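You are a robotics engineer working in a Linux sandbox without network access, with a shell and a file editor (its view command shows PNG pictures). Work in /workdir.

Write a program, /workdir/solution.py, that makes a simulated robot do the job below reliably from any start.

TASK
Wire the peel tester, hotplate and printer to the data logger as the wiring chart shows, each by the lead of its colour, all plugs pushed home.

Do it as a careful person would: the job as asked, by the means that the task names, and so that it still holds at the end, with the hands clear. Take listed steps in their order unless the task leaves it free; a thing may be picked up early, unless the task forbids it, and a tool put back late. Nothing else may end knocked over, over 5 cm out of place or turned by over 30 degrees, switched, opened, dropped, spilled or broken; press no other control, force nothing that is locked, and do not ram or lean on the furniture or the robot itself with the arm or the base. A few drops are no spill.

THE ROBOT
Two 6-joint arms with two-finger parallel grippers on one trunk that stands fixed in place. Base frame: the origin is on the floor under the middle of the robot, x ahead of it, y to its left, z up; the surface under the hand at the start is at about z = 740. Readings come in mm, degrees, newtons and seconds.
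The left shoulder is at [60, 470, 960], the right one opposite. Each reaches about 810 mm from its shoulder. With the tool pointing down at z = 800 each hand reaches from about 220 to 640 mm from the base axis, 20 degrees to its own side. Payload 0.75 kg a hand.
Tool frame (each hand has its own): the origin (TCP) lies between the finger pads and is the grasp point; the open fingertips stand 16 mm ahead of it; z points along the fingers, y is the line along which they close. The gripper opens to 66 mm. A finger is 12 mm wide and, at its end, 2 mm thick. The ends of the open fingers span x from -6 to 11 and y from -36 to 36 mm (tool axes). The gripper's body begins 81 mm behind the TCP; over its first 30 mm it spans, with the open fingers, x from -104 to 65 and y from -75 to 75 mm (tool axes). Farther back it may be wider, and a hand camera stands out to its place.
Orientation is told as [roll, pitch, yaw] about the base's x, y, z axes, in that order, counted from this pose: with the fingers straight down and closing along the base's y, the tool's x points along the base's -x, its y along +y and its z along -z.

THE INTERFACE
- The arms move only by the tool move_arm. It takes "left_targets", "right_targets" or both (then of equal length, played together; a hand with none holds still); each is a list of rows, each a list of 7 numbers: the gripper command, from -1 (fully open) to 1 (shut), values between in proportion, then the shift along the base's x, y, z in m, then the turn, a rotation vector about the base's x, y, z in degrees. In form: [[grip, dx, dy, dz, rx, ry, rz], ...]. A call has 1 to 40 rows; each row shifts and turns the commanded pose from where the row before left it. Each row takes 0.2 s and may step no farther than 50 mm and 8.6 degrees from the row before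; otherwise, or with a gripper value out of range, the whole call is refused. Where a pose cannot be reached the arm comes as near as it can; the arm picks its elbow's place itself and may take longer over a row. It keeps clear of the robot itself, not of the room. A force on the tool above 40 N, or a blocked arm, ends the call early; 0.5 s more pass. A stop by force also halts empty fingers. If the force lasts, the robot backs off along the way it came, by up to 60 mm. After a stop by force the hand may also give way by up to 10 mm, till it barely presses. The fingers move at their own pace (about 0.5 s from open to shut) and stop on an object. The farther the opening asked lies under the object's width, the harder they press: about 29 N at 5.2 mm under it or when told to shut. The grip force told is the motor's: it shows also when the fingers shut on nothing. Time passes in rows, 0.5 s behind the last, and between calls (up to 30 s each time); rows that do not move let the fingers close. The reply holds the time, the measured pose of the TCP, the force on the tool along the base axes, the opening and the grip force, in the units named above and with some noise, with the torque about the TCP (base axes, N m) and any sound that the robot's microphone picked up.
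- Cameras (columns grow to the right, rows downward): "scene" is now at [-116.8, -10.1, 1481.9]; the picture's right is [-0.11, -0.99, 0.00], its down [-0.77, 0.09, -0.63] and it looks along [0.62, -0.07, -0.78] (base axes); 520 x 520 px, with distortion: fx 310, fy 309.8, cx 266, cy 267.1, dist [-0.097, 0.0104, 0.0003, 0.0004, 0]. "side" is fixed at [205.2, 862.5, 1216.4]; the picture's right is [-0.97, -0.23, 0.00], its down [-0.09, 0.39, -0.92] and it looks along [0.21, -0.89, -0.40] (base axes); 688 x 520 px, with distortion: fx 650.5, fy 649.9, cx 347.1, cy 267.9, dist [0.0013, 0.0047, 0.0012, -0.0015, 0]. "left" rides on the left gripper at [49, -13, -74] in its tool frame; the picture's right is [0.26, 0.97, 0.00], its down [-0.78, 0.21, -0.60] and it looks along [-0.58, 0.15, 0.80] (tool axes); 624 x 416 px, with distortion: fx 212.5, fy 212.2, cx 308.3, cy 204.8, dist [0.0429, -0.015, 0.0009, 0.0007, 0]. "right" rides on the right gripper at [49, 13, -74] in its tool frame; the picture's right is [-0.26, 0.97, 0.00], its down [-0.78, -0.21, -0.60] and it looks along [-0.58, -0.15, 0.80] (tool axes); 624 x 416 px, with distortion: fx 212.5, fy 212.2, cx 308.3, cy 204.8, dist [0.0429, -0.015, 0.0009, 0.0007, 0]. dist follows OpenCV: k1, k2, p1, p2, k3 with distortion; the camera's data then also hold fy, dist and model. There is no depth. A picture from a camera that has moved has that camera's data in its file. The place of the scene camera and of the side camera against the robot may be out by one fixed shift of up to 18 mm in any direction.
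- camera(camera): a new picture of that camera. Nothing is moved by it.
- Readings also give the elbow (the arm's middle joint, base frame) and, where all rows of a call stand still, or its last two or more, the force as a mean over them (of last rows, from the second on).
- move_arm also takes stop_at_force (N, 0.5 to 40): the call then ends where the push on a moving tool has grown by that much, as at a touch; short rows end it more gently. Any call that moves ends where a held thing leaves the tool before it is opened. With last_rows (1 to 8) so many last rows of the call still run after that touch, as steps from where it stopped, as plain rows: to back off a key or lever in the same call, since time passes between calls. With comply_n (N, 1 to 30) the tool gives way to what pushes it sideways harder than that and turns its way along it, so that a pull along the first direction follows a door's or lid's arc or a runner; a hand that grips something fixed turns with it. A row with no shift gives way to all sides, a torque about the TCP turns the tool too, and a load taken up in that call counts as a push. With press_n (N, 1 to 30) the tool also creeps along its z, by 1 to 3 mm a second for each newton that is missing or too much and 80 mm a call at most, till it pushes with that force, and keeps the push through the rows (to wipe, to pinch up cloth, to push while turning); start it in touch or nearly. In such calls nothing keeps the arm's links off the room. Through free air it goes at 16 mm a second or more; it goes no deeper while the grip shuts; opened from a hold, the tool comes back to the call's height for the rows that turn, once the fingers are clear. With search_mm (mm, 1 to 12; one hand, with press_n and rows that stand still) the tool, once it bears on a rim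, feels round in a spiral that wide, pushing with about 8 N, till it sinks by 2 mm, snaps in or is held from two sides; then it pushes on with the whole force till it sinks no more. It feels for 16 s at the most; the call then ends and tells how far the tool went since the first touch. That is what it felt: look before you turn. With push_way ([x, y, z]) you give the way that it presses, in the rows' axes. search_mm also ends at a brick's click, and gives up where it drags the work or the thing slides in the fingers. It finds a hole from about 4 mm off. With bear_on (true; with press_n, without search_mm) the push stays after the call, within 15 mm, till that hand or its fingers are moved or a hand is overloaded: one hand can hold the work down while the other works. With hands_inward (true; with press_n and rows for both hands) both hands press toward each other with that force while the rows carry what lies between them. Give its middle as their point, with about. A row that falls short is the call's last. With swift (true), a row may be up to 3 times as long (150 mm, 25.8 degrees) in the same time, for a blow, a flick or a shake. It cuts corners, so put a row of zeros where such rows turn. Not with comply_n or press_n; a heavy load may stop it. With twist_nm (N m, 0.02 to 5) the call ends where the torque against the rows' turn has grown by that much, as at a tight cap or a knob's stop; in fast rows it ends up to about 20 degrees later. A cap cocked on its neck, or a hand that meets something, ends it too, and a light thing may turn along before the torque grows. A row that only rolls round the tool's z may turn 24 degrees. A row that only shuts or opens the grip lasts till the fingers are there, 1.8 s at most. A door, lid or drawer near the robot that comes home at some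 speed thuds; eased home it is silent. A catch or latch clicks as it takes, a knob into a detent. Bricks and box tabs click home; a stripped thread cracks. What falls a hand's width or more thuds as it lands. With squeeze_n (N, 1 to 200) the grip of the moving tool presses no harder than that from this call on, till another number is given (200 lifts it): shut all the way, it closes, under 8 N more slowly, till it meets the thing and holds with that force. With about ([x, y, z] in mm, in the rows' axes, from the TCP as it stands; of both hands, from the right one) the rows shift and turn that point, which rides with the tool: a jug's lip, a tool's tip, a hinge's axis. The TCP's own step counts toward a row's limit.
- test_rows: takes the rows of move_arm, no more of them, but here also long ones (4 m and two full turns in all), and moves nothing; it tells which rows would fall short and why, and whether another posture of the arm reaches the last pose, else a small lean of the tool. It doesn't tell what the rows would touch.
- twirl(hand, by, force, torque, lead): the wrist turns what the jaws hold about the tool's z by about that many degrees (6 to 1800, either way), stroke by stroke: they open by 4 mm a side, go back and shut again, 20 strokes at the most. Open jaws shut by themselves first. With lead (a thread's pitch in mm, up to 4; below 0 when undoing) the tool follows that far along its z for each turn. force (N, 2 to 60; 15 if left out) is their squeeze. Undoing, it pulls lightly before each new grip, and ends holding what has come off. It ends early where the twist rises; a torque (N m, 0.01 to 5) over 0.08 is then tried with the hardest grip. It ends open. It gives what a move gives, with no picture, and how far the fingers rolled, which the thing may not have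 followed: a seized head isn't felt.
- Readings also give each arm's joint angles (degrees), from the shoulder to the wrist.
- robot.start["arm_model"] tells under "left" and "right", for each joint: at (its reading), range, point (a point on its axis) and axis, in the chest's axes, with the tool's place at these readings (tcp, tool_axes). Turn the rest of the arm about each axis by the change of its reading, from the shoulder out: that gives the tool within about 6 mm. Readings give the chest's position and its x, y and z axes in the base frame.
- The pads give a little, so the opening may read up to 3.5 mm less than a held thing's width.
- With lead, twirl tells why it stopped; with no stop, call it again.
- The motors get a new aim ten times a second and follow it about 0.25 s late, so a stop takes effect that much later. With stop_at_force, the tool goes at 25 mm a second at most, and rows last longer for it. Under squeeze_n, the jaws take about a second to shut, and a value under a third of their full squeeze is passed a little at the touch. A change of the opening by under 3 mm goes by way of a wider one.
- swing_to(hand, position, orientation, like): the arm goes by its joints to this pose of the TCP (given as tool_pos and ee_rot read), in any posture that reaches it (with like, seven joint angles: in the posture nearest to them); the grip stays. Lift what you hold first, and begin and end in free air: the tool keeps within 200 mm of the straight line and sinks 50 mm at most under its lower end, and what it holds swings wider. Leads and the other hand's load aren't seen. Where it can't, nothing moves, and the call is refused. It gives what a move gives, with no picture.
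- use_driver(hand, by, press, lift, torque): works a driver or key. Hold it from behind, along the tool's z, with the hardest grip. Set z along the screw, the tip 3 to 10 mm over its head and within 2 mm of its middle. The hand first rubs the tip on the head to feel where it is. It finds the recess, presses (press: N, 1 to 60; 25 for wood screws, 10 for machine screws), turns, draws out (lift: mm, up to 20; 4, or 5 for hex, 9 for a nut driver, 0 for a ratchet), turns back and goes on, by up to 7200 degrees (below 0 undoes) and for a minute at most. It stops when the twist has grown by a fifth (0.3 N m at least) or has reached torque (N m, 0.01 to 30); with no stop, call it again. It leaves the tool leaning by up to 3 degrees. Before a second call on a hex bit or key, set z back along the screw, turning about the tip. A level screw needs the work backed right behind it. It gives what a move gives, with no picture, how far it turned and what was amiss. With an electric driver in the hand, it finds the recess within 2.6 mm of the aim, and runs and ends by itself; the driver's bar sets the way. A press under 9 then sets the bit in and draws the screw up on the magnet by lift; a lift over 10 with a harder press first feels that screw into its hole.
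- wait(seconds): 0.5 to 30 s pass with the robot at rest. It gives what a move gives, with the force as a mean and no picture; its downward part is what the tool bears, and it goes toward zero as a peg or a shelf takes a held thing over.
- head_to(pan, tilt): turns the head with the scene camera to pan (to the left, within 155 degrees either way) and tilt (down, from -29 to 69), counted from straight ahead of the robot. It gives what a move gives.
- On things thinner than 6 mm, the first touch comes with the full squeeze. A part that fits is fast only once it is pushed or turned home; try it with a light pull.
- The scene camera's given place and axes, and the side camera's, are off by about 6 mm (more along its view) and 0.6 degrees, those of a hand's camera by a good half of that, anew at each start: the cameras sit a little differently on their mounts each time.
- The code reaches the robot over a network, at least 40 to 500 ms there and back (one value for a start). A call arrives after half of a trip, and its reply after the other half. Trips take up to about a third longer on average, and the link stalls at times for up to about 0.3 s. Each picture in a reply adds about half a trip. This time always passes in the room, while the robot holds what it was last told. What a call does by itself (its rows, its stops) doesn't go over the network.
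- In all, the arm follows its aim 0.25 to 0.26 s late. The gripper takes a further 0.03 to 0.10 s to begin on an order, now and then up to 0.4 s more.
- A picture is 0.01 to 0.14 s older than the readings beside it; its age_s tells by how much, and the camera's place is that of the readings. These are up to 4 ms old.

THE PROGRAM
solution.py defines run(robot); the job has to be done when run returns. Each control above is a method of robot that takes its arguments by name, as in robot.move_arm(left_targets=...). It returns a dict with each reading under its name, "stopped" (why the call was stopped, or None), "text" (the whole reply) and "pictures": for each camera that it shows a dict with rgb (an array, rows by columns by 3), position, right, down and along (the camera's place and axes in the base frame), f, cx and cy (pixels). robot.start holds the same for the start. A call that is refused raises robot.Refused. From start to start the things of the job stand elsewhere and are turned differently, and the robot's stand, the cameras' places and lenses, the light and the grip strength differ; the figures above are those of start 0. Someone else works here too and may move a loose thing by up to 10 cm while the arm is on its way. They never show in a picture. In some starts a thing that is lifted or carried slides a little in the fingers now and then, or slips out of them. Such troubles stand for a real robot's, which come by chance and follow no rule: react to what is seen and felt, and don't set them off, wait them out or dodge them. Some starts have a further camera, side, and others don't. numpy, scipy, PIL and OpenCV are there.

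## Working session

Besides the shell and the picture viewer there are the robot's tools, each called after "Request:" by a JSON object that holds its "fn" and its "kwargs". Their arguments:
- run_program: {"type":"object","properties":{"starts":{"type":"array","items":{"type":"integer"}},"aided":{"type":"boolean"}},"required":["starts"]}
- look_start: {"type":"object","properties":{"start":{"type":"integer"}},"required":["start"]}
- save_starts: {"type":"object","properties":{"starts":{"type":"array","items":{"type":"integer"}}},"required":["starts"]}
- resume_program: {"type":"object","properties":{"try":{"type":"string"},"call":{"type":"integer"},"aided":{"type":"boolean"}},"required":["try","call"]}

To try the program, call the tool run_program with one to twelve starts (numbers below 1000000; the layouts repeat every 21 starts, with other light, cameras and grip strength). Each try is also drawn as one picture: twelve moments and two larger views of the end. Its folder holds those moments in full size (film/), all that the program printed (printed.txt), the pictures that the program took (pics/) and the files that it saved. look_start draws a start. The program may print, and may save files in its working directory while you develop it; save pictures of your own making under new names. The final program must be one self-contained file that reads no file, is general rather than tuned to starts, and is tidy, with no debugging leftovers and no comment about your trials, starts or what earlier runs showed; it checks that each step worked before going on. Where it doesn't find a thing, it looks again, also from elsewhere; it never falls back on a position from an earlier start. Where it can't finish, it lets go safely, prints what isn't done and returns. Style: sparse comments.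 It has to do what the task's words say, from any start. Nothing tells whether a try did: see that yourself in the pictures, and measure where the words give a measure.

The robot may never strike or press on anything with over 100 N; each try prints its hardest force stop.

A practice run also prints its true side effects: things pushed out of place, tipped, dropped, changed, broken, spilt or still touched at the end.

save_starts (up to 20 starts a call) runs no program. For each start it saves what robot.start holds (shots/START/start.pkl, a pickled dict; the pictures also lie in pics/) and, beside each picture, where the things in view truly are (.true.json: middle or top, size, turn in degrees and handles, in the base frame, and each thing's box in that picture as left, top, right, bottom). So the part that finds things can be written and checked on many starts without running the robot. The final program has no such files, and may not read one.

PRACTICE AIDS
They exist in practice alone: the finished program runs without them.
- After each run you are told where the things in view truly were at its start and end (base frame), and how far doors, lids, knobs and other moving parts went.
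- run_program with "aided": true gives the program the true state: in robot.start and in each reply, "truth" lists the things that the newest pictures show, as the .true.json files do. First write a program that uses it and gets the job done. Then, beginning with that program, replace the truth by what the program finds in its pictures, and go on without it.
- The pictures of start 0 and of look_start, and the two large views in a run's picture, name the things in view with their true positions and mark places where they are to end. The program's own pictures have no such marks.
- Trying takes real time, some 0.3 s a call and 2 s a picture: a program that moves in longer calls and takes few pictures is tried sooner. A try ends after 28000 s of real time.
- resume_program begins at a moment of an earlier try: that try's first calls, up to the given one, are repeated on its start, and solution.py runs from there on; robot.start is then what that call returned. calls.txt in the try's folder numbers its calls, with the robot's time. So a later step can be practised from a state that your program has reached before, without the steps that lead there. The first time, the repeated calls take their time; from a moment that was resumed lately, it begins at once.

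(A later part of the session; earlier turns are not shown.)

View /workdir/v/a.png

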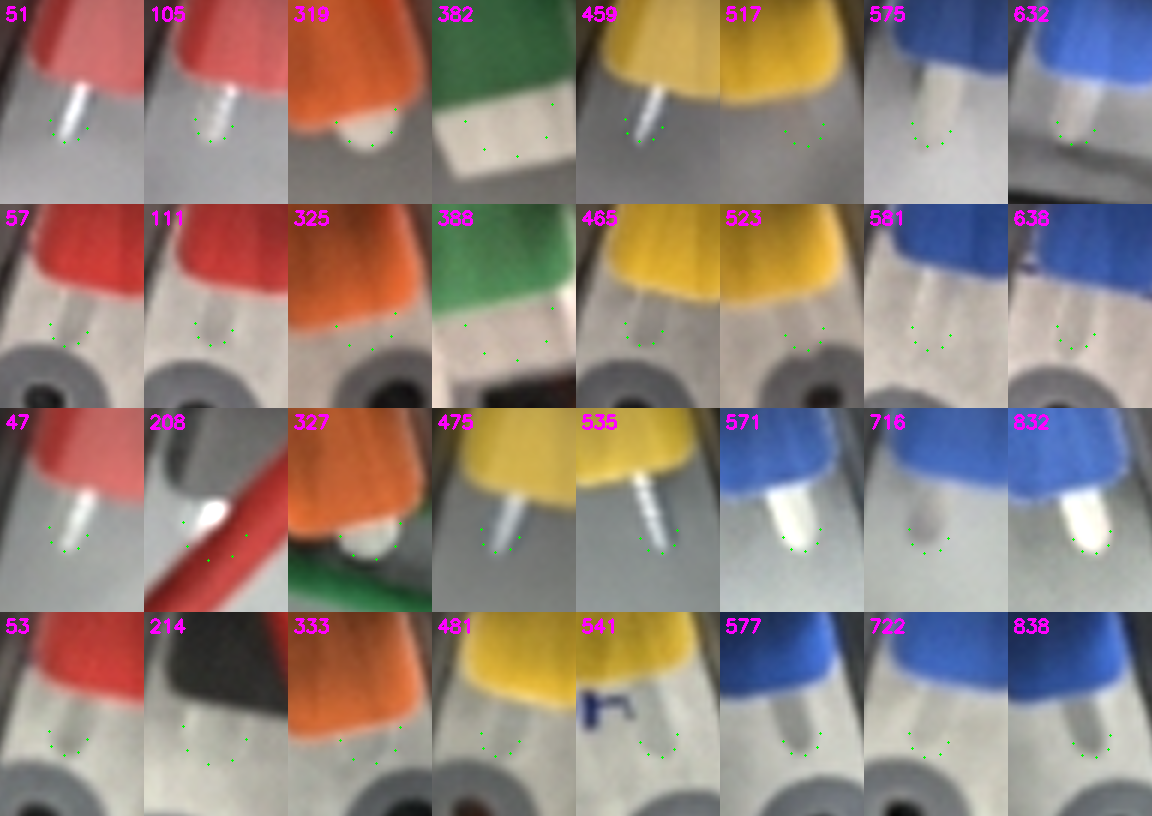

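```bash
cd /workdir && wc -l src/*.py *.py && cat build.py && cat src/p1_geom.py
```

```text
    56 src/dev_rec.py
   169 src/p1_geom.py
   191 src/p2_panel.py
   242 src/p3_arm.py
   216 src/p4_plug.py
   108 src/p5_rig.py
   342 src/p6_job.py
     7 base.py
    59 bp.py
    88 bp2.py
    24 bp3.py
    33 bp4.py
    68 bp5.py
    13 build.py
    18 bx.py
    41 cal1.py
    24 cam.py
    21 dev.py
    10 devp.py
    16 e1.py
    24 e2.py
    26 e3.py
    27 e4.py
    12 e5.py
    42 ex1.py
    24 ex2.py
    19 ex3.py
    29 exl.py
    54 fg1.py
    17 fg2.py
    13 fr1.py
    11 fr2.py
    20 fr3.py
    13 fr4.py
    30 kin.py
    18 lib0.py
  1340 solution.py
    12 st1.py
    10 t1.py
    24 t2.py
     5 t3.py
    11 t4.py
    18 t5.py
    11 t6.py
  3556 total
import sys,glob,re
parts=[open(f).read() for f in sorted(glob.glob('src/p*.py'))]
if sys.argv[1]=='final':
    txt=''.join(parts)
    txt=''.join(l for l in txt.splitlines(True) if not l.rstrip().endswith('#dbg'))
else:
    txt=''.join(parts)+open('src/dev_rec.py').read()+'\n'+open(sys.argv[1]).read()
    if len(sys.argv)>2: txt+="\nRESUME=(%r,%d)\n"%(sys.argv[2],int(sys.argv[3]))
    else: txt+="\nRESUME=None\n"
    txt+="def run(robot): harness(robot, main, RESUME)\n"
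compile(txt,'solution.py','exec')
open('solution.py','w').write(txt)
print(len(txt.splitlines()),'lines')
"""Wires the peel tester, hotplate and printer to the data logger. Units: mm and degrees."""
import copy
import functools
import itertools

import cv2
import numpy as np
from scipy.optimize import linear_sum_assignment
from scipy.spatial.transform import Rotation

HANDS = ('left', 'right')
SIDE = {'left': 1, 'right': -1}
TABLE = 740.
UP = np.array([0., 0., 1.])
TOOL_DOWN = np.diag([-1., 1., -1.])
norm = np.linalg.norm


# ---------------------------------------------------------------- geometry

def turn(vector):
    return cv2.Rodrigues(np.radians(np.asarray(vector, float)))[0]


def turn_of(R):
    return np.degrees(Rotation.from_matrix(R).as_rotvec())


def wrap(angle):
    return (angle + 180) % 360 - 180


def heading(v):
    return np.degrees(np.arctan2(v[1], v[0]))


def skew(v):
    return np.array([[0, -v[2], v[1]], [v[2], 0, -v[0]], [-v[1], v[0], 0]])


class Pose:
    def __init__(self, p=(0, 0, 0), R=None):
        self.p = np.array(p, float)
        self.R = np.eye(3) if R is None else R

    def __matmul__(self, other):
        if isinstance(other, Pose):
            return Pose(self.p + self.R @ other.p, self.R @ other.R)
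        return np.asarray(other, float) @ self.R.T + self.p

    def inv(self):
        return Pose(-self.R.T @ self.p, self.R.T)

    def shifted(self, d):
        return Pose(self.p + d, self.R)

    def nudged(self, x):
        """The pose after a shift and a turn, both in its own axes."""
        return self @ Pose(x[:3], turn(x[3:]))

    def nudge_to(self, other):
        d = self.inv() @ other
        return np.r_[d.p, turn_of(d.R)]

    def toward(self, other, t):
        return self.nudged(t * self.nudge_to(other))


def level(p, yaw):
    return Pose(p, turn([0, 0, yaw]))


def tool_pose(p, yaw=0., tilt=0., lean=0.):
    """Fingers down and ahead by tilt, the wrist to the left by lean; the hand's camera looks along yaw."""
    return Pose(p, turn([0, 0, yaw]) @ turn([-lean, 0, 0]) @ turn([0, -tilt, 0]) @ TOOL_DOWN)


class View:
    """A picture with its lens and place."""

    def __init__(self, pic, reach=260.):
        self.range = reach
        self.rgb = np.asarray(pic['rgb'])[..., :3].astype(np.float32)
        axes = np.array([pic['right'], pic['down'], pic['along']], float).T
        self.pose = Pose(pic['position'], Rotation.from_matrix(axes).as_matrix())
        self.f = np.array([pic['f'], pic.get('fy', pic['f'])], float)
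        self.centre = np.array([pic['cx'], pic['cy']], float)
        self.dist = np.array(pic.get('dist', np.zeros(5)), float)
        self.free = np.ones(self.rgb.shape[:2], np.float32)

    def pixels(self, c):
        z = np.maximum(c[..., 2], 1e-2)
        x, y = c[..., 0] / z, c[..., 1] / z
        r2 = np.minimum(x * x + y * y, 3.5)
        k1, k2, p1, p2, k3 = self.dist[:5]
        g = 1 + r2 * (k1 + r2 * (k2 + r2 * k3))
        bent = np.stack([x * g + 2 * p1 * x * y + p2 * (r2 + 2 * x * x),
                         y * g + 2 * p2 * x * y + p1 * (r2 + 2 * y * y)], -1)
        return np.where(c[..., 2:] > 1, np.clip(bent * self.f + self.centre, -3e3, 3e3), -3e3)

    def project(self, points):
        return self.pixels(self.pose.inv() @ points)

    def slopes(self, c):
        """Pixel change per mm, for points given in the camera's axes."""
        return np.stack([self.pixels(c + d) - self.pixels(c - d) for d in 0.5 * np.eye(3)], -1)

    def hide(self, points, rim=3):
        """Marks the hull of the points as not free."""
        uv = self.project(points)
        uv = uv[uv[:, 0] > -3e3]
        if len(uv) > 2:
            hull = cv2.convexHull(np.rint(uv).astype(np.int32))
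            cv2.fillConvexPoly(self.free, hull, 0)
            cv2.polylines(self.free, [hull], True, 0, 2 * rim + 1)

    def at(self, uv, image=None):
        uv = np.asarray(uv, np.float32)
        flat = uv.reshape(-1, uv.shape[-2], 2)
        image = self.rgb if image is None else image
        out = cv2.remap(image, flat[..., 0], flat[..., 1], cv2.INTER_LINEAR)
        return out.reshape(uv.shape[:-1] + image.shape[2:])


def motion_slopes(points):
    """Change of points per unit of a nudge of the frame that they are fixed in."""
    spin = np.radians(np.cross(np.eye(3), points[:, None])).transpose(0, 2, 1)
    return np.concatenate([np.broadcast_to(np.eye(3), spin.shape), spin], 2)


class Chain:
    """Kinematics of one arm."""

    def __init__(self, start, hand):
        model = start['arm_model'][hand]
        self.used = [i for i, a in enumerate(model['axis']) if norm(a) > 0.5]
        chest = Pose(start['chest position'], np.array(start['chest axes'], float).T)
        self.q0 = np.array(model['at'], float)[self.used]
        self.limits = np.array(model['range'], float)[self.used]
        self.points = chest @ np.array(model['point'])[self.used]
        axes = np.array(model['axis'])[self.used] @ chest.R.T
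        self.axes = axes / norm(axes, axis=1)[:, None]
        self.tool = chest @ Pose(model['tcp'], Rotation.from_matrix(np.array(model['tool_axes']).T).as_matrix())

    def forward(self, q):
        """The tool's pose and its slopes against the joints, in base axes."""
        R, t, axes, points = np.eye(3), np.zeros(3), [], []
        for a, p, d in zip(self.axes, self.points, q - self.q0):
            axes.append(R @ a)
            points.append(R @ p + t)
            Q = turn(a * d)
            t, R = t + R @ (p - Q @ p), R @ Q
        tool = Pose(t, R) @ self.tool
        axes = np.array(axes)
        return tool, np.vstack([np.radians(np.cross(axes, tool.p - np.array(points))).T, axes.T])

    def inverse(self, goal, q):
        """The joints near q that reach goal, and by how much they miss it."""
        q = np.array(q, float)
        for _ in range(25):
            tool, J = self.forward(q)
            miss = np.r_[goal.p - tool.p, 3 * np.degrees(cv2.Rodrigues(goal.R @ tool.R.T)[0].ravel())]
            if norm(miss) < 0.03:
                break
            J[3:] *= 3
            step = np.linalg.solve(J.T @ J + 2e-3 * np.eye(6), J.T @ miss)
            q += step * min(1, 20 / np.abs(step).max())
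        return q, norm(miss)
```

```bash
cd /workdir && cat src/p2_panel.py
```

```text
# ---------------------------------------------------------------- front panels

# Stroke font, 28 units high: advance width and polylines of each letter.
FONT = {
    'A': (29.6, '4.5,2.5 13,25 16.5,25 25,2.5|8,9.5 22,9.5'),
    'B': (29.6, '6,2.5 6,25.5 19,25.5 23.5,23 23,18 19,14.5 6,14.5|19,15 24.5,11 25,5 19,2 6,2.5'),
    'C': (29.6, '25,22.5 20.5,25.5 13,26 7,23 4.5,14 7,5.5 13.5,2 20.5,2.5 25,6'),
    'D': (29.6, '5.5,2.5 5.5,25.5 16,25.5 22.5,22.5 25.5,14 22.5,5.5 16.5,2.5 5.5,2.5'),
    'E': (27.3, '22.5,26 5.5,25.5 5.5,2.5 23,2|5.5,14 21,14'),
    'G': (31.9, '25.5,22.5 21,25.5 14,26.5 7,23 4,14 7,5 14,2 21,2 26.5,5.5 27,11.5 20,12.5'),
    'H': (29.6, '6,2.5 6,25.5|24,2.5 24,25.5|6,14.5 24,14.5'),
    'I': (11.4, '5.5,2 5.5,26'),
    'L': (25.0, '6,25.5 5.5,2.5 21,2'),
    'M': (34.1, '5.5,3 6,25.5 8,25.5 17,3.5 26.5,25 28,25.5 28.5,3'),
    'N': (29.6, '5.5,2.5 5.5,25.5 7.5,25 21.5,3 24,2.5 24.5,25.5'),
    'O': (31.9, '14,26 7,23 4,14 7.5,4.5 16,1.5 24.5,4.5 28,14 25,23 18,26 14,26'),
    'P': (27.3, '6,2.5 5.5,25.5 18,25.5 22.5,22.5 23,16 18.5,12.5 5.5,12'),
    'R': (29.6, '5.5,2.5 5.5,25 18.5,25.5 24,22.5 24,17 19.5,12.5 5.5,13|17,12.5 24,2.5'),
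    'S': (27.3, '22.5,24 18,26 9,25.5 5,21.5 7,17 21.5,12.5 24,7 18.5,2 9.5,2.5 5,5'),
    'T': (25.0, '3.5,25.5 21.5,25.5|12.5,25.5 12.5,2.5'),
    'U': (29.6, '5,25.5 5.5,8 8,3.5 15,2 21.5,4 24,8.5 24,25.5'),
    'V': (27.3, '4,25.5 13,2.5 14.5,2.5 23.5,25.5'),
    '1': (22.8, '5.5,23 11,25 12.5,25.5 12.5,2.5|5.5,2.5 18.5,2.5'),
    '2': (22.8, '4.5,23 9,26 15,25.5 18,21.5 16.5,16.5 6.5,7.5 4,3 18,2.5'),
    '3': (22.8, '4.5,23.5 8.5,26 15,25.5 18,21.5 15,15 10.5,14.5|15,14 19,7.5 15.5,2.5 8.5,2 4,5'),
    ' ': (11.4, ''),
}
KERNING = {'AT': -3, 'TA': -3, 'AV': -3, 'A ': -2.3, 'L ': -0.7, ' T': -0.7}

# A panel's frame: origin in its middle at socket height, x into it, z up; u = -y runs to the right.
# Plate width, foot of the red stripe, height of the labels, the name's place and size, and
# for each socket its label, place, kind and letter size.
LOGGER = 'DATA LOGGER'
PANELS = {
    'PEEL TESTER': (248, 25.2, 17.15, (-22.3, 7.65),
                    [('LOAD', -40, 'jack', 8.0), ('TRAVEL', 20, 'jack', 5.75), ('MOTOR', 80, 'barrel', 6.1)]),
    LOGGER: (258, 30, 21.25, (-21.65, 7.45),
             [('CH 1', -105, 'jack', 9.53), ('CH 2', -63, 'jack', 9.53), ('CH 3', -21, 'jack', 9.53),
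              ('OUT 1', 21, 'barrel', 7.73), ('OUT 2', 63, 'barrel', 7.73), ('NET', 105, 'net', 9.76)]),
    'HOTPLATE': (128, 25.2, 17.15, (-22.3, 7.65), [('PROBE', -32, 'jack', 6.34), ('HEATER', 32, 'barrel', 5.58)]),
    'PRINTER': (88, 25.2, 17.15, (-22.3, 7.8), [('DATA', 0, 'net', 8.58)]),
}
SOCKETS = {label: (name, u, kind) for name, panel in PANELS.items() for label, u, kind, _ in panel[4]}
SOCKET_HEIGHT = 35.
FINE = 8


def write(image, text, x, y, size, shade):
    starts = np.cumsum([0] + [FONT[c][0] + KERNING.get(text[i:i + 2], 0) for i, c in enumerate(text)])
    k = size / 28
    for c, start in zip(text, starts - starts[-1] / 2):
        for stroke in filter(None, FONT[c][1].split('|')):
            p = np.array([point.split(',') for point in stroke.split()], float)
            line = np.c_[x + k * (p[:, 0] + start), y - k * (p[:, 1] - 14)]
            cv2.polylines(image, [np.rint(16 * line).astype(np.int32)], False, shade,
                          max(1, round(5.5 * k - 1)), cv2.LINE_AA, 4)


def plane_grid(half_u, half_v, step, u0=0., v0=0.):
    nu, nv = round(half_u / step), round(half_v / step)
    u, v = np.meshgrid(u0 + step * np.arange(-nu, nu + 1), v0 - step * np.arange(-nv, nv + 1))
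    return np.stack([np.zeros_like(u), -u, v], -1)


class Panel:
    def __init__(self, name):
        self.name = name
        self.width, stripe, label_v, (name_v, name_size), sockets = PANELS[name]
        grid = plane_grid(self.width / 2, 36, 1 / FINE)
        u, v = -grid[..., 1], grid[..., 2]
        self.origin = np.array([u.shape[1] - 1, u.shape[0] - 1]) / 2
        image = np.full(u.shape, 250, np.uint8)
        image[(v > stripe) & (v < stripe + 2.8)] = 75
        write(image, name, *self.spot(-0.2, name_v), FINE * name_size, 92)
        half = 0.43 * name_size * len(name)
        self.patches = [(x, name_v + 0.5, 8, 6) for x in np.linspace(6 - half, half - 6, 2 + int(half // 8))]
        for label, x, kind, size in sockets:
            write(image, label, *self.spot(x - 0.15, label_v), FINE * size, 60)
            if kind == 'net':
                image[(abs(u - x) < 9.5) & (abs(v) < 9.5)] = 135
                image[(abs(u - x) < 6.3) & (abs(v) < 4.3)] = 30
            else:
                image[np.hypot(u - x, v) < 7] = 135
                image[np.hypot(u - x, v) < (2 if kind == 'jack' else 3)] = 20
            self.patches += [(x, 0, 11, 11), (x - 9, label_v, 9, 7), (x + 9, label_v, 9, 7)]
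        self.image = image.astype(np.float32)
        self.blurred = {}

    def spot(self, u, v):
        return self.origin[0] + FINE * u, self.origin[1] - FINE * v

    def template(self, grid, blur):
        blur = round(blur * 4) / 4 or 0.25
        if blur not in self.blurred:
            self.blurred[blur] = cv2.GaussianBlur(self.image, (0, 0), blur * FINE)
        x, y = self.spot(-grid[..., 1], grid[..., 2])
        return cv2.remap(self.blurred[blur], x.astype(np.float32), y.astype(np.float32), cv2.INTER_LINEAR,
                         borderMode=cv2.BORDER_REPLICATE)


def correlate(image, free, template, share):
    """Normalised correlation over the free pixels, where these hold that share of the template's pattern."""
    t = template - template.mean()
    i = (image - (image * free).sum() / (free.sum() + 1)) * free
    one = np.ones_like(t)
    n, st, stt, si, sii, sit = (cv2.matchTemplate(a.astype(np.float32), b, cv2.TM_CCORR) for a, b in
                                ((free, one), (free, t), (free, t * t), (i, one), (i * i, one), (i, t)))
    n = np.maximum(n, 1)
    var_t, var_i = np.maximum(stt - st * st / n, 0), np.maximum(sii - si * si / n, 0)
    score = (sit - st * si / n) / np.sqrt(var_t * (var_i + n) + 1e-6)
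    return np.where(var_t > share * (t * t).sum(), score, -1), var_t / (t * t).sum()


def flatten(view, frame, grid):
    uv = view.project(frame @ grid)
    return view.at(uv).mean(-1), (view.at(uv, view.free) > 0.99).astype(np.float32)


def search_panel(view, panel, frame, reach_u, depths, rolls, yaws):
    """Looks for the panel around frame. Gives the score and the frame that fit best."""
    step = 1.5
    template = panel.template(plane_grid(panel.width / 2 - 2, 28, step), 1.75)
    template = template - cv2.GaussianBlur(template, (0, 0), 5)
    grid = plane_grid(panel.width / 2 + reach_u, 65, step)
    best = (-1, frame)
    for depth, roll, yaw in itertools.product(depths, rolls, yaws):
        guess = frame.nudged([depth, 0, 0, 0, 0, yaw]).nudged([0, 0, 0, roll, 0, 0])
        image, free = flatten(view, guess, grid)
        image = cv2.GaussianBlur(np.log(image + 10) * free, (0, 0), 1) / (cv2.GaussianBlur(free, (0, 0), 1) + 1e-3)
        image -= cv2.GaussianBlur(image * free, (0, 0), 5) / (cv2.GaussianBlur(free, (0, 0), 5) + 1e-3)
        score, seen = correlate(100 * np.clip(image, -0.4, 0.25), free, template, 0.4)
        _, top, _, (x, y) = cv2.minMaxLoc(score * seen ** 0.3)
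        if top > best[0]:
            best = (top, guess @ Pose(grid[y + template.shape[0] // 2, x + template.shape[1] // 2]))
    return best


def match_patches(view, panel, frame, reach, patches=None):
    """Points of the panel, and the pixels at which they show."""
    points, pixels = [], []
    for u, v, half_u, half_v in patches or panel.patches:
        c = view.pose.inv() @ (frame @ [0, -u, v])
        if not view.at(view.pixels(c[None]), np.ones_like(view.free))[0] > 0.99:
            continue
        grain = 1 / np.linalg.svd((view.slopes(c) @ view.pose.R.T @ frame.R)[:, 1:])[1]
        if grain[1] > 2.6:
            continue
        step = max(1 / 3, reach / 12)
        template = panel.template(plane_grid(half_u, half_v, step, u, v), max(0.4 * grain.sum(), step))
        margin = round(reach / step)
        grid = plane_grid((round(half_u / step) + margin) * step, (round(half_v / step) + margin) * step, step, u, v)
        score, _ = correlate(*flatten(view, frame, grid), template, 0.45)
        _, top, _, (x, y) = cv2.minMaxLoc(score)
        around = score[max(y - 1, 0):y + 2, max(x - 1, 0):x + 2]
        if top < 0.8 or around.size < 9 or around.min() < 0:
            continue
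        slope = np.array([around[1, 2] - around[1, 0], around[2, 1] - around[0, 1]]) / 2
        mixed = (around[0, 0] + around[2, 2] - around[0, 2] - around[2, 0]) / 4
        bend = np.array([[around[1, 0] + around[1, 2] - 2 * top, mixed], [mixed, around[0, 1] + around[2, 1] - 2 * top]])
        if np.linalg.eigvalsh(bend)[1] > -0.012 * step ** 2:
            continue
        du, dv = step * (np.array([x, y]) - margin - np.linalg.solve(bend, slope))
        points.append([0, -u, v])
        pixels.append(view.project(frame @ [0, -u - du, v - dv]))
    return np.array(points, float).reshape(-1, 3), np.array(pixels).reshape(-1, 2)


def fit_points(view, frame, points, pixels, spread):
    """Moves frame so that its points show at the pixels. Gives it, its information matrix and the inliers."""
    guess, stiffness = frame, np.diag(1 / np.square(spread))
    for scale in (8, 4, 2, 1, 0.6, 0.6):
        to_camera = view.pose.inv() @ frame
        c = to_camera @ points
        miss = pixels - view.pixels(c)
        weight = 1 / (1 + (miss ** 2).sum(1) / scale ** 2) ** 2
        J = (view.slopes(c) @ to_camera.R @ motion_slopes(points)).reshape(-1, 6)
        JW = J.T * np.repeat(weight, 2) / 0.2 ** 2
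        frame = frame.nudged(np.linalg.solve(JW @ J + stiffness, JW @ miss.ravel() + stiffness @ frame.nudge_to(guess)))
    return frame, JW @ J, weight > 0.25


def track_panel(view, panel, frame, reaches, spread):
    """The panel's frame as this view shows it, with its information matrix and the count of patches."""
    for reach in reaches:
        points, pixels = match_patches(view, panel, frame, reach)
        if len(points) == 0:
            return frame, None, 0
        frame, information, inliers = fit_points(view, frame, points, pixels, spread)
    return frame, information, int(inliers.sum())
```

```bash
cd /workdir && cat src/p3_arm.py
```

```text
# ---------------------------------------------------------------- arms

# Friction lets each joint rest this far behind its command, in degrees.
PLAY = np.array([0.2, 0.75, 0.45, 0.16, 0.18, 0.16])
STIFFNESS = np.array([5., 5.2, 5.2, 1.5, 2.7, 1.5])  # N m per degree

# Convex parts of a finger in the tool's axes: x, y inside and outside of the shut finger, z.
FINGER = ([(8, 0.4, 2.8, 15.5), (-1, 0.4, 2.8, 15.5), (20, 5.7, 23, -37.5), (20, 6.8, 20, -59), (-24.7, 6.6, 20, -55.7)],
          [(23, 6.4, 25.3, -60), (28, 6.4, 25.3, -54), (28, 6.4, 25.3, -47), (23, 6.4, 25.3, -41), (16, 6.4, 25.3, -40)],
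          [(21, 6.8, 25, -56), (20.4, 8, 25, -79), (-8.3, 7, 25, -65), (-24.7, 6.6, 20, -55.7)])

# Boxes, as spans in x, y and z: the gripper's body in the tool's axes, the instruments in their panels' axes.
GRIPPER = ((-32, 32, -75, 75, -111, -81), (30, 68, -35, 35, -111, -68), (-104, -32, -35, 35, -111, -85))
CASINGS = {'PEEL TESTER': ((0, 130, -125, 125, -35, 35), (10, 130, -123, 123, 35, 80)),
           LOGGER: ((0, 130, -133, 133, -35, 41), (125, 250, -200, 200, -35, 260)),
           'HOTPLATE': ((0, 130, -66, 66, -35, 35), (8, 130, -60, 60, 35, 56)),
           'PRINTER': ((0, 130, -46, 46, -35, 35), (18, 130, -38, 38, 35, 64))}


@functools.lru_cache
def hand_points(opening):
    t = np.linspace(0, 1, 7)[:, None, None, None]
    parts = [finger_corners(part, side, opening) for part in FINGER for side in (1, -1)]
    parts += [np.array(list(itertools.product(b[:2], b[2:4], b[4:])), float) for b in GRIPPER]
    return np.unique(np.concatenate([(p[:, None] * t + p * (1 - t)).reshape(-1, 3) for p in parts]).round(), axis=0)


def finger_corners(part, side, opening):
    return np.array([[x, side * (y + opening / 2), z] for x, *ys, z in part for y in ys])


def clearance(points, obstacles):
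    """Least distance from the points to the obstacles, each a frame and boxes in it, or to 2 mm under the table."""
    gap = points[:, 2].min() - TABLE + 2
    for frame, boxes in obstacles.values():
        local = frame.inv() @ points
        for box in np.array(boxes):
            gap = min(gap, np.maximum(box[::2] - local, local - box[1::2]).max(1).min())
    return gap


class Trouble(Exception):
    """A step did not work."""


class Arm:
    """One arm, moved by true poses: readings corrected by joint offsets, commands by the joints' play."""

    def __init__(self, robot, hand, obstacles):
        self.robot, self.hand, self.side, self.obstacles = robot, hand, SIDE[hand], obstacles
        self.held = None
        self.chain = Chain(robot.start, hand)
        self.offsets, self.slack = np.zeros(6), np.zeros(6)
        self.asked_opening = 66.
        self.read(robot.start)
        self.given_mount = self.chain.forward(self.q)[0].inv() @ View(robot.start['pictures'][hand]).pose
        self.mount = self.given_mount

    def read(self, reply):
        angles = Rotation.from_euler('xyz', reply[self.hand + '_ee_rot'], degrees=True)
        tool = Pose(reply[self.hand + '_tool_pos'], angles.as_matrix() @ TOOL_DOWN)
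        self.q = self.chain.inverse(tool, np.array(reply[self.hand + '_joint angles'])[self.chain.used])[0]
        self.force = np.array(reply.get(self.hand + '_mean force', reply[self.hand + '_contact_force']), float)
        self.opening = reply[self.hand + '_opening']
        self.stopped = reply['stopped']

    @property
    def pose(self):
        return self.at(self.q)

    def at(self, q):
        return self.chain.forward(q + self.offsets)[0]

    def solve(self, goal, *seeds):
        """Joint readings for goal, with the elbow up and the wrist neither straight nor flipped over."""
        for seed in seeds:
            q, miss = self.chain.inverse(goal, seed + self.offsets)
            q -= self.offsets
            inside = np.all((q > self.chain.limits[:, 0] + 3) & (q < self.chain.limits[:, 1] - 3))
            if miss < 0.5 and inside and q[2] > 25 and abs(q[3]) < 120 and abs(q[4]) > 6:
                return q

    def reach(self, goal, opening, margin=3.):
        """Joint readings for goal, if the arm can work there with the hand clear."""
        if clearance(goal @ hand_points(opening), self.obstacles) >= margin:
            q = self.solve(goal, self.chain.q0)
            if q is not None and q[2] > 32 and q[4] > 14:
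                return q

    def plan(self, goals, step=30., margin=20.):
        """Joint readings along a clear way through the goals, or None."""
        path = [self.q]
        for goal in goals:
            first = path[-1]
            last = self.solve(goal, first, self.chain.q0, self.chain.q0 * [1, 1, 1, 1, -0.5, 1])
            if last is None:
                return None
            count = int(max(norm(goal.p - self.at(first).p) / step, np.abs(last - first).max() / 7.5)) + 1
            path += [first + t * (last - first) for t in np.arange(1, count + 1) / count]
        hand = hand_points(round(max(self.opening, self.asked_opening)))
        if self.held:
            hand = np.r_[hand, self.held.frame @ plug_parts(self.held.kind)[2]]
        places = [self.at(q) @ hand for q in path]
        gaps = np.array([clearance(place, self.obstacles) for place in places])
        run = np.r_[0, np.cumsum(norm(np.diff(places, axis=0), axis=2).mean(1))]
        needed = np.minimum(np.minimum(gaps[0] + 0.1 * run, max(gaps[-1], 3) + 0.1 * (run[-1] - run)) - 1.5, margin)
        return path if np.all(gaps >= needed) else None

    def send(self, commands, rest=1, **options):
        """Runs through these joint commands, of which the first is the present one."""
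        grip = float(np.clip(1 - self.asked_opening / 33, -1, 1))
        poses = [self.chain.forward(q)[0] for q in commands]
        rows = []
        for a, b in zip(poses, poses[1:]):
            shift, spin = b.p - a.p, turn_of(b.R @ a.R.T)
            count = int(max(norm(shift) / 49, norm(spin) / 8.4)) + 1
            rows += [[grip] + (np.r_[shift / 1000, spin] / count).tolist()] * count
        rows += [[grip] + [0.] * 6] * rest
        for first in range(0, len(rows), 40):
            reply = self.robot.move_arm(**{self.hand + '_targets': rows[first:first + 40]}, **options)
            self.read(reply)
            if self.stopped:
                break
        return reply

    def check(self):
        if self.stopped:
            self.slack = np.zeros(6)
            raise Trouble('the %s arm was stopped: %s' % (self.hand, self.stopped))

    def go(self, *goals, step=30., margin=0., **options):
        path = self.plan(goals, step, margin)
        if path is None:
            raise Trouble('the %s arm cannot go there' % self.hand)
        commands, run = [self.q + self.slack], np.zeros(6)
        for a, b in zip(path, path[1:]):
            run = np.where((b - a) * run >= 0, run, 0) + b - a
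            self.slack = self.slack + (PLAY * np.sign(run) - self.slack) * np.clip(np.abs(run) / 0.1 - 0.3, 0, 1)
            commands.append(b + self.slack)
        self.send(commands, **options)
        self.check()

    def line_up(self, goal, way, back=8.):
        """Backs off and comes to goal along way with every joint sliding, which repeats exactly."""
        end = self.solve(goal, self.q)
        start = self.solve(goal.shifted(-back * way), self.q)
        if end is None or start is None:
            raise Trouble('the %s arm cannot go there' % self.hand)
        sense = np.where(end >= start, 1, -1)
        start = end - sense * np.maximum(np.abs(end - start), 0.25)
        commands = [self.q + self.slack, start - sense * PLAY]
        self.slack = sense * PLAY
        self.send(commands + [start + t * (end - start) + self.slack for t in (0.1, 0.5, 0.8, 1)])
        self.check()
        return goal.p - self.pose.p

    def glide(self, shift, force=(0, 0, 0), spin=(0, 0, 0), step=3., rest=1):
        """Shifts the command in a straight line, and adds what the soft joints need to push harder by force."""
        J = self.chain.forward(self.q)[1]
        change = np.r_[shift, spin] + J @ (np.degrees(J[:3].T @ force) / 1000 / STIFFNESS)
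        count = int(norm(change[:3]) / step) + 1
        grip = float(np.clip(1 - self.asked_opening / 33, -1, 1))
        rows = [[grip] + (change / count / [1000, 1000, 1000, 1, 1, 1]).tolist()] * count + [[grip] + [0.] * 6] * rest
        command = self.q + self.slack + np.linalg.solve(J, change)
        reply = self.robot.move_arm(**{self.hand + '_targets': rows})
        self.read(reply)
        self.slack = command - self.q
        self.check()
        return reply

    def open(self, opening, **options):
        self.asked_opening = opening
        self.send([self.q], rest=2, **options)

    def look(self):
        view = View(self.robot.camera(camera=self.hand)['pictures'][self.hand])
        view.q = self.chain.inverse(view.pose @ self.given_mount.inv(), self.q)[0]
        view.arm, view.opening = self, self.opening
        self.place(view)
        return view

    def place(self, view):
        view.tool = self.at(view.q)
        view.pose = view.tool @ self.mount
        view.free[:] = 1
        t = np.linspace(0, 1, 9)[:, None, None, None]
        for side, part in itertools.product((1, -1), FINGER):
            corners = finger_corners(part, side, view.opening)
            view.hide(view.tool @ (corners[:, None] * t + corners * (1 - t)).reshape(-1, 3))


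def carried(point, frame):
    """Turns a shift and a turn about point, in base axes, into a nudge of frame."""
    A = np.kron(np.eye(2), frame.R.T)
    A[:3, 3:] = -frame.R.T @ np.radians(skew(frame.p - point))
    return A


class Calibration:
    """Joint offsets, camera mounts and panel places that best explain all views of the panels."""

    def __init__(self, arms, frames):
        self.arms, self.frames, self.sightings = list(arms), frames, []

    def add(self, view, name, frame, information):
        self.frames.setdefault(name, level(frame.p, heading(frame.R[:, 0])))
        self.sightings.append((view.arm, view.q, name, view.pose.inv() @ frame, information))

    def solve(self, rounds=4):
        names = list(self.frames)
        size = 12 * len(self.arms) + 4 * len(names)
        stiffness = 1 / np.square(([1.5] * 3 + [3.] * 3 + [3.] * 3 + [0.4] * 3) * len(self.arms)
                                  + [1e3, 1e3, 0.7, 1e2] * len(names))
        for _ in range(rounds):
            away = [np.r_[a.offsets, a.given_mount.nudge_to(a.mount)] for a in self.arms]
            away += [[0, 0, self.frames[n].p[2] - TABLE - SOCKET_HEIGHT, 0] for n in names]
            H, g = np.diag(stiffness), -stiffness * np.concatenate(away)
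            self.misfits = []
            for arm, q, name, seen, information in self.sightings:
                tool, slopes = arm.chain.forward(q + arm.offsets)
                camera, frame = tool @ arm.mount, self.frames[name]
                miss = (camera @ seen).nudge_to(frame)
                by_camera = carried(camera.p, frame)
                J = np.zeros((6, size))
                i, k = 12 * self.arms.index(arm), 12 * len(self.arms) + 4 * names.index(name)
                J[:, i:i + 6] = -carried(tool.p, frame) @ slopes
                J[:, i + 6:i + 12] = -by_camera @ np.kron(np.eye(2), camera.R)
                J[:, k:k + 4] = carried(frame.p, frame)[:, [0, 1, 2, 5]]
                noise = by_camera @ np.diag(np.square([0.3] * 3 + [0.12] * 3)) @ by_camera.T
                W = information @ np.linalg.inv(np.eye(6) + noise @ information)
                self.misfits.append(miss @ W @ miss)
                W = W / (1 + self.misfits[-1] / 15)
                H += J.T @ W @ J
                g -= J.T @ W @ miss
            step = np.linalg.solve(H, g)
            for i, arm in enumerate(self.arms):
                arm.offsets = arm.offsets + step[12 * i:12 * i + 6]
                arm.mount = arm.mount.nudged(step[12 * i + 6:12 * i + 12])
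            for name, d in zip(names, step[12 * len(self.arms):].reshape(-1, 4)):
                self.frames[name] = level(self.frames[name].p + d[:3], heading(self.frames[name].R[:, 0]) + d[3])
        self.spread = np.sqrt(np.diag(np.linalg.inv(H)))
```

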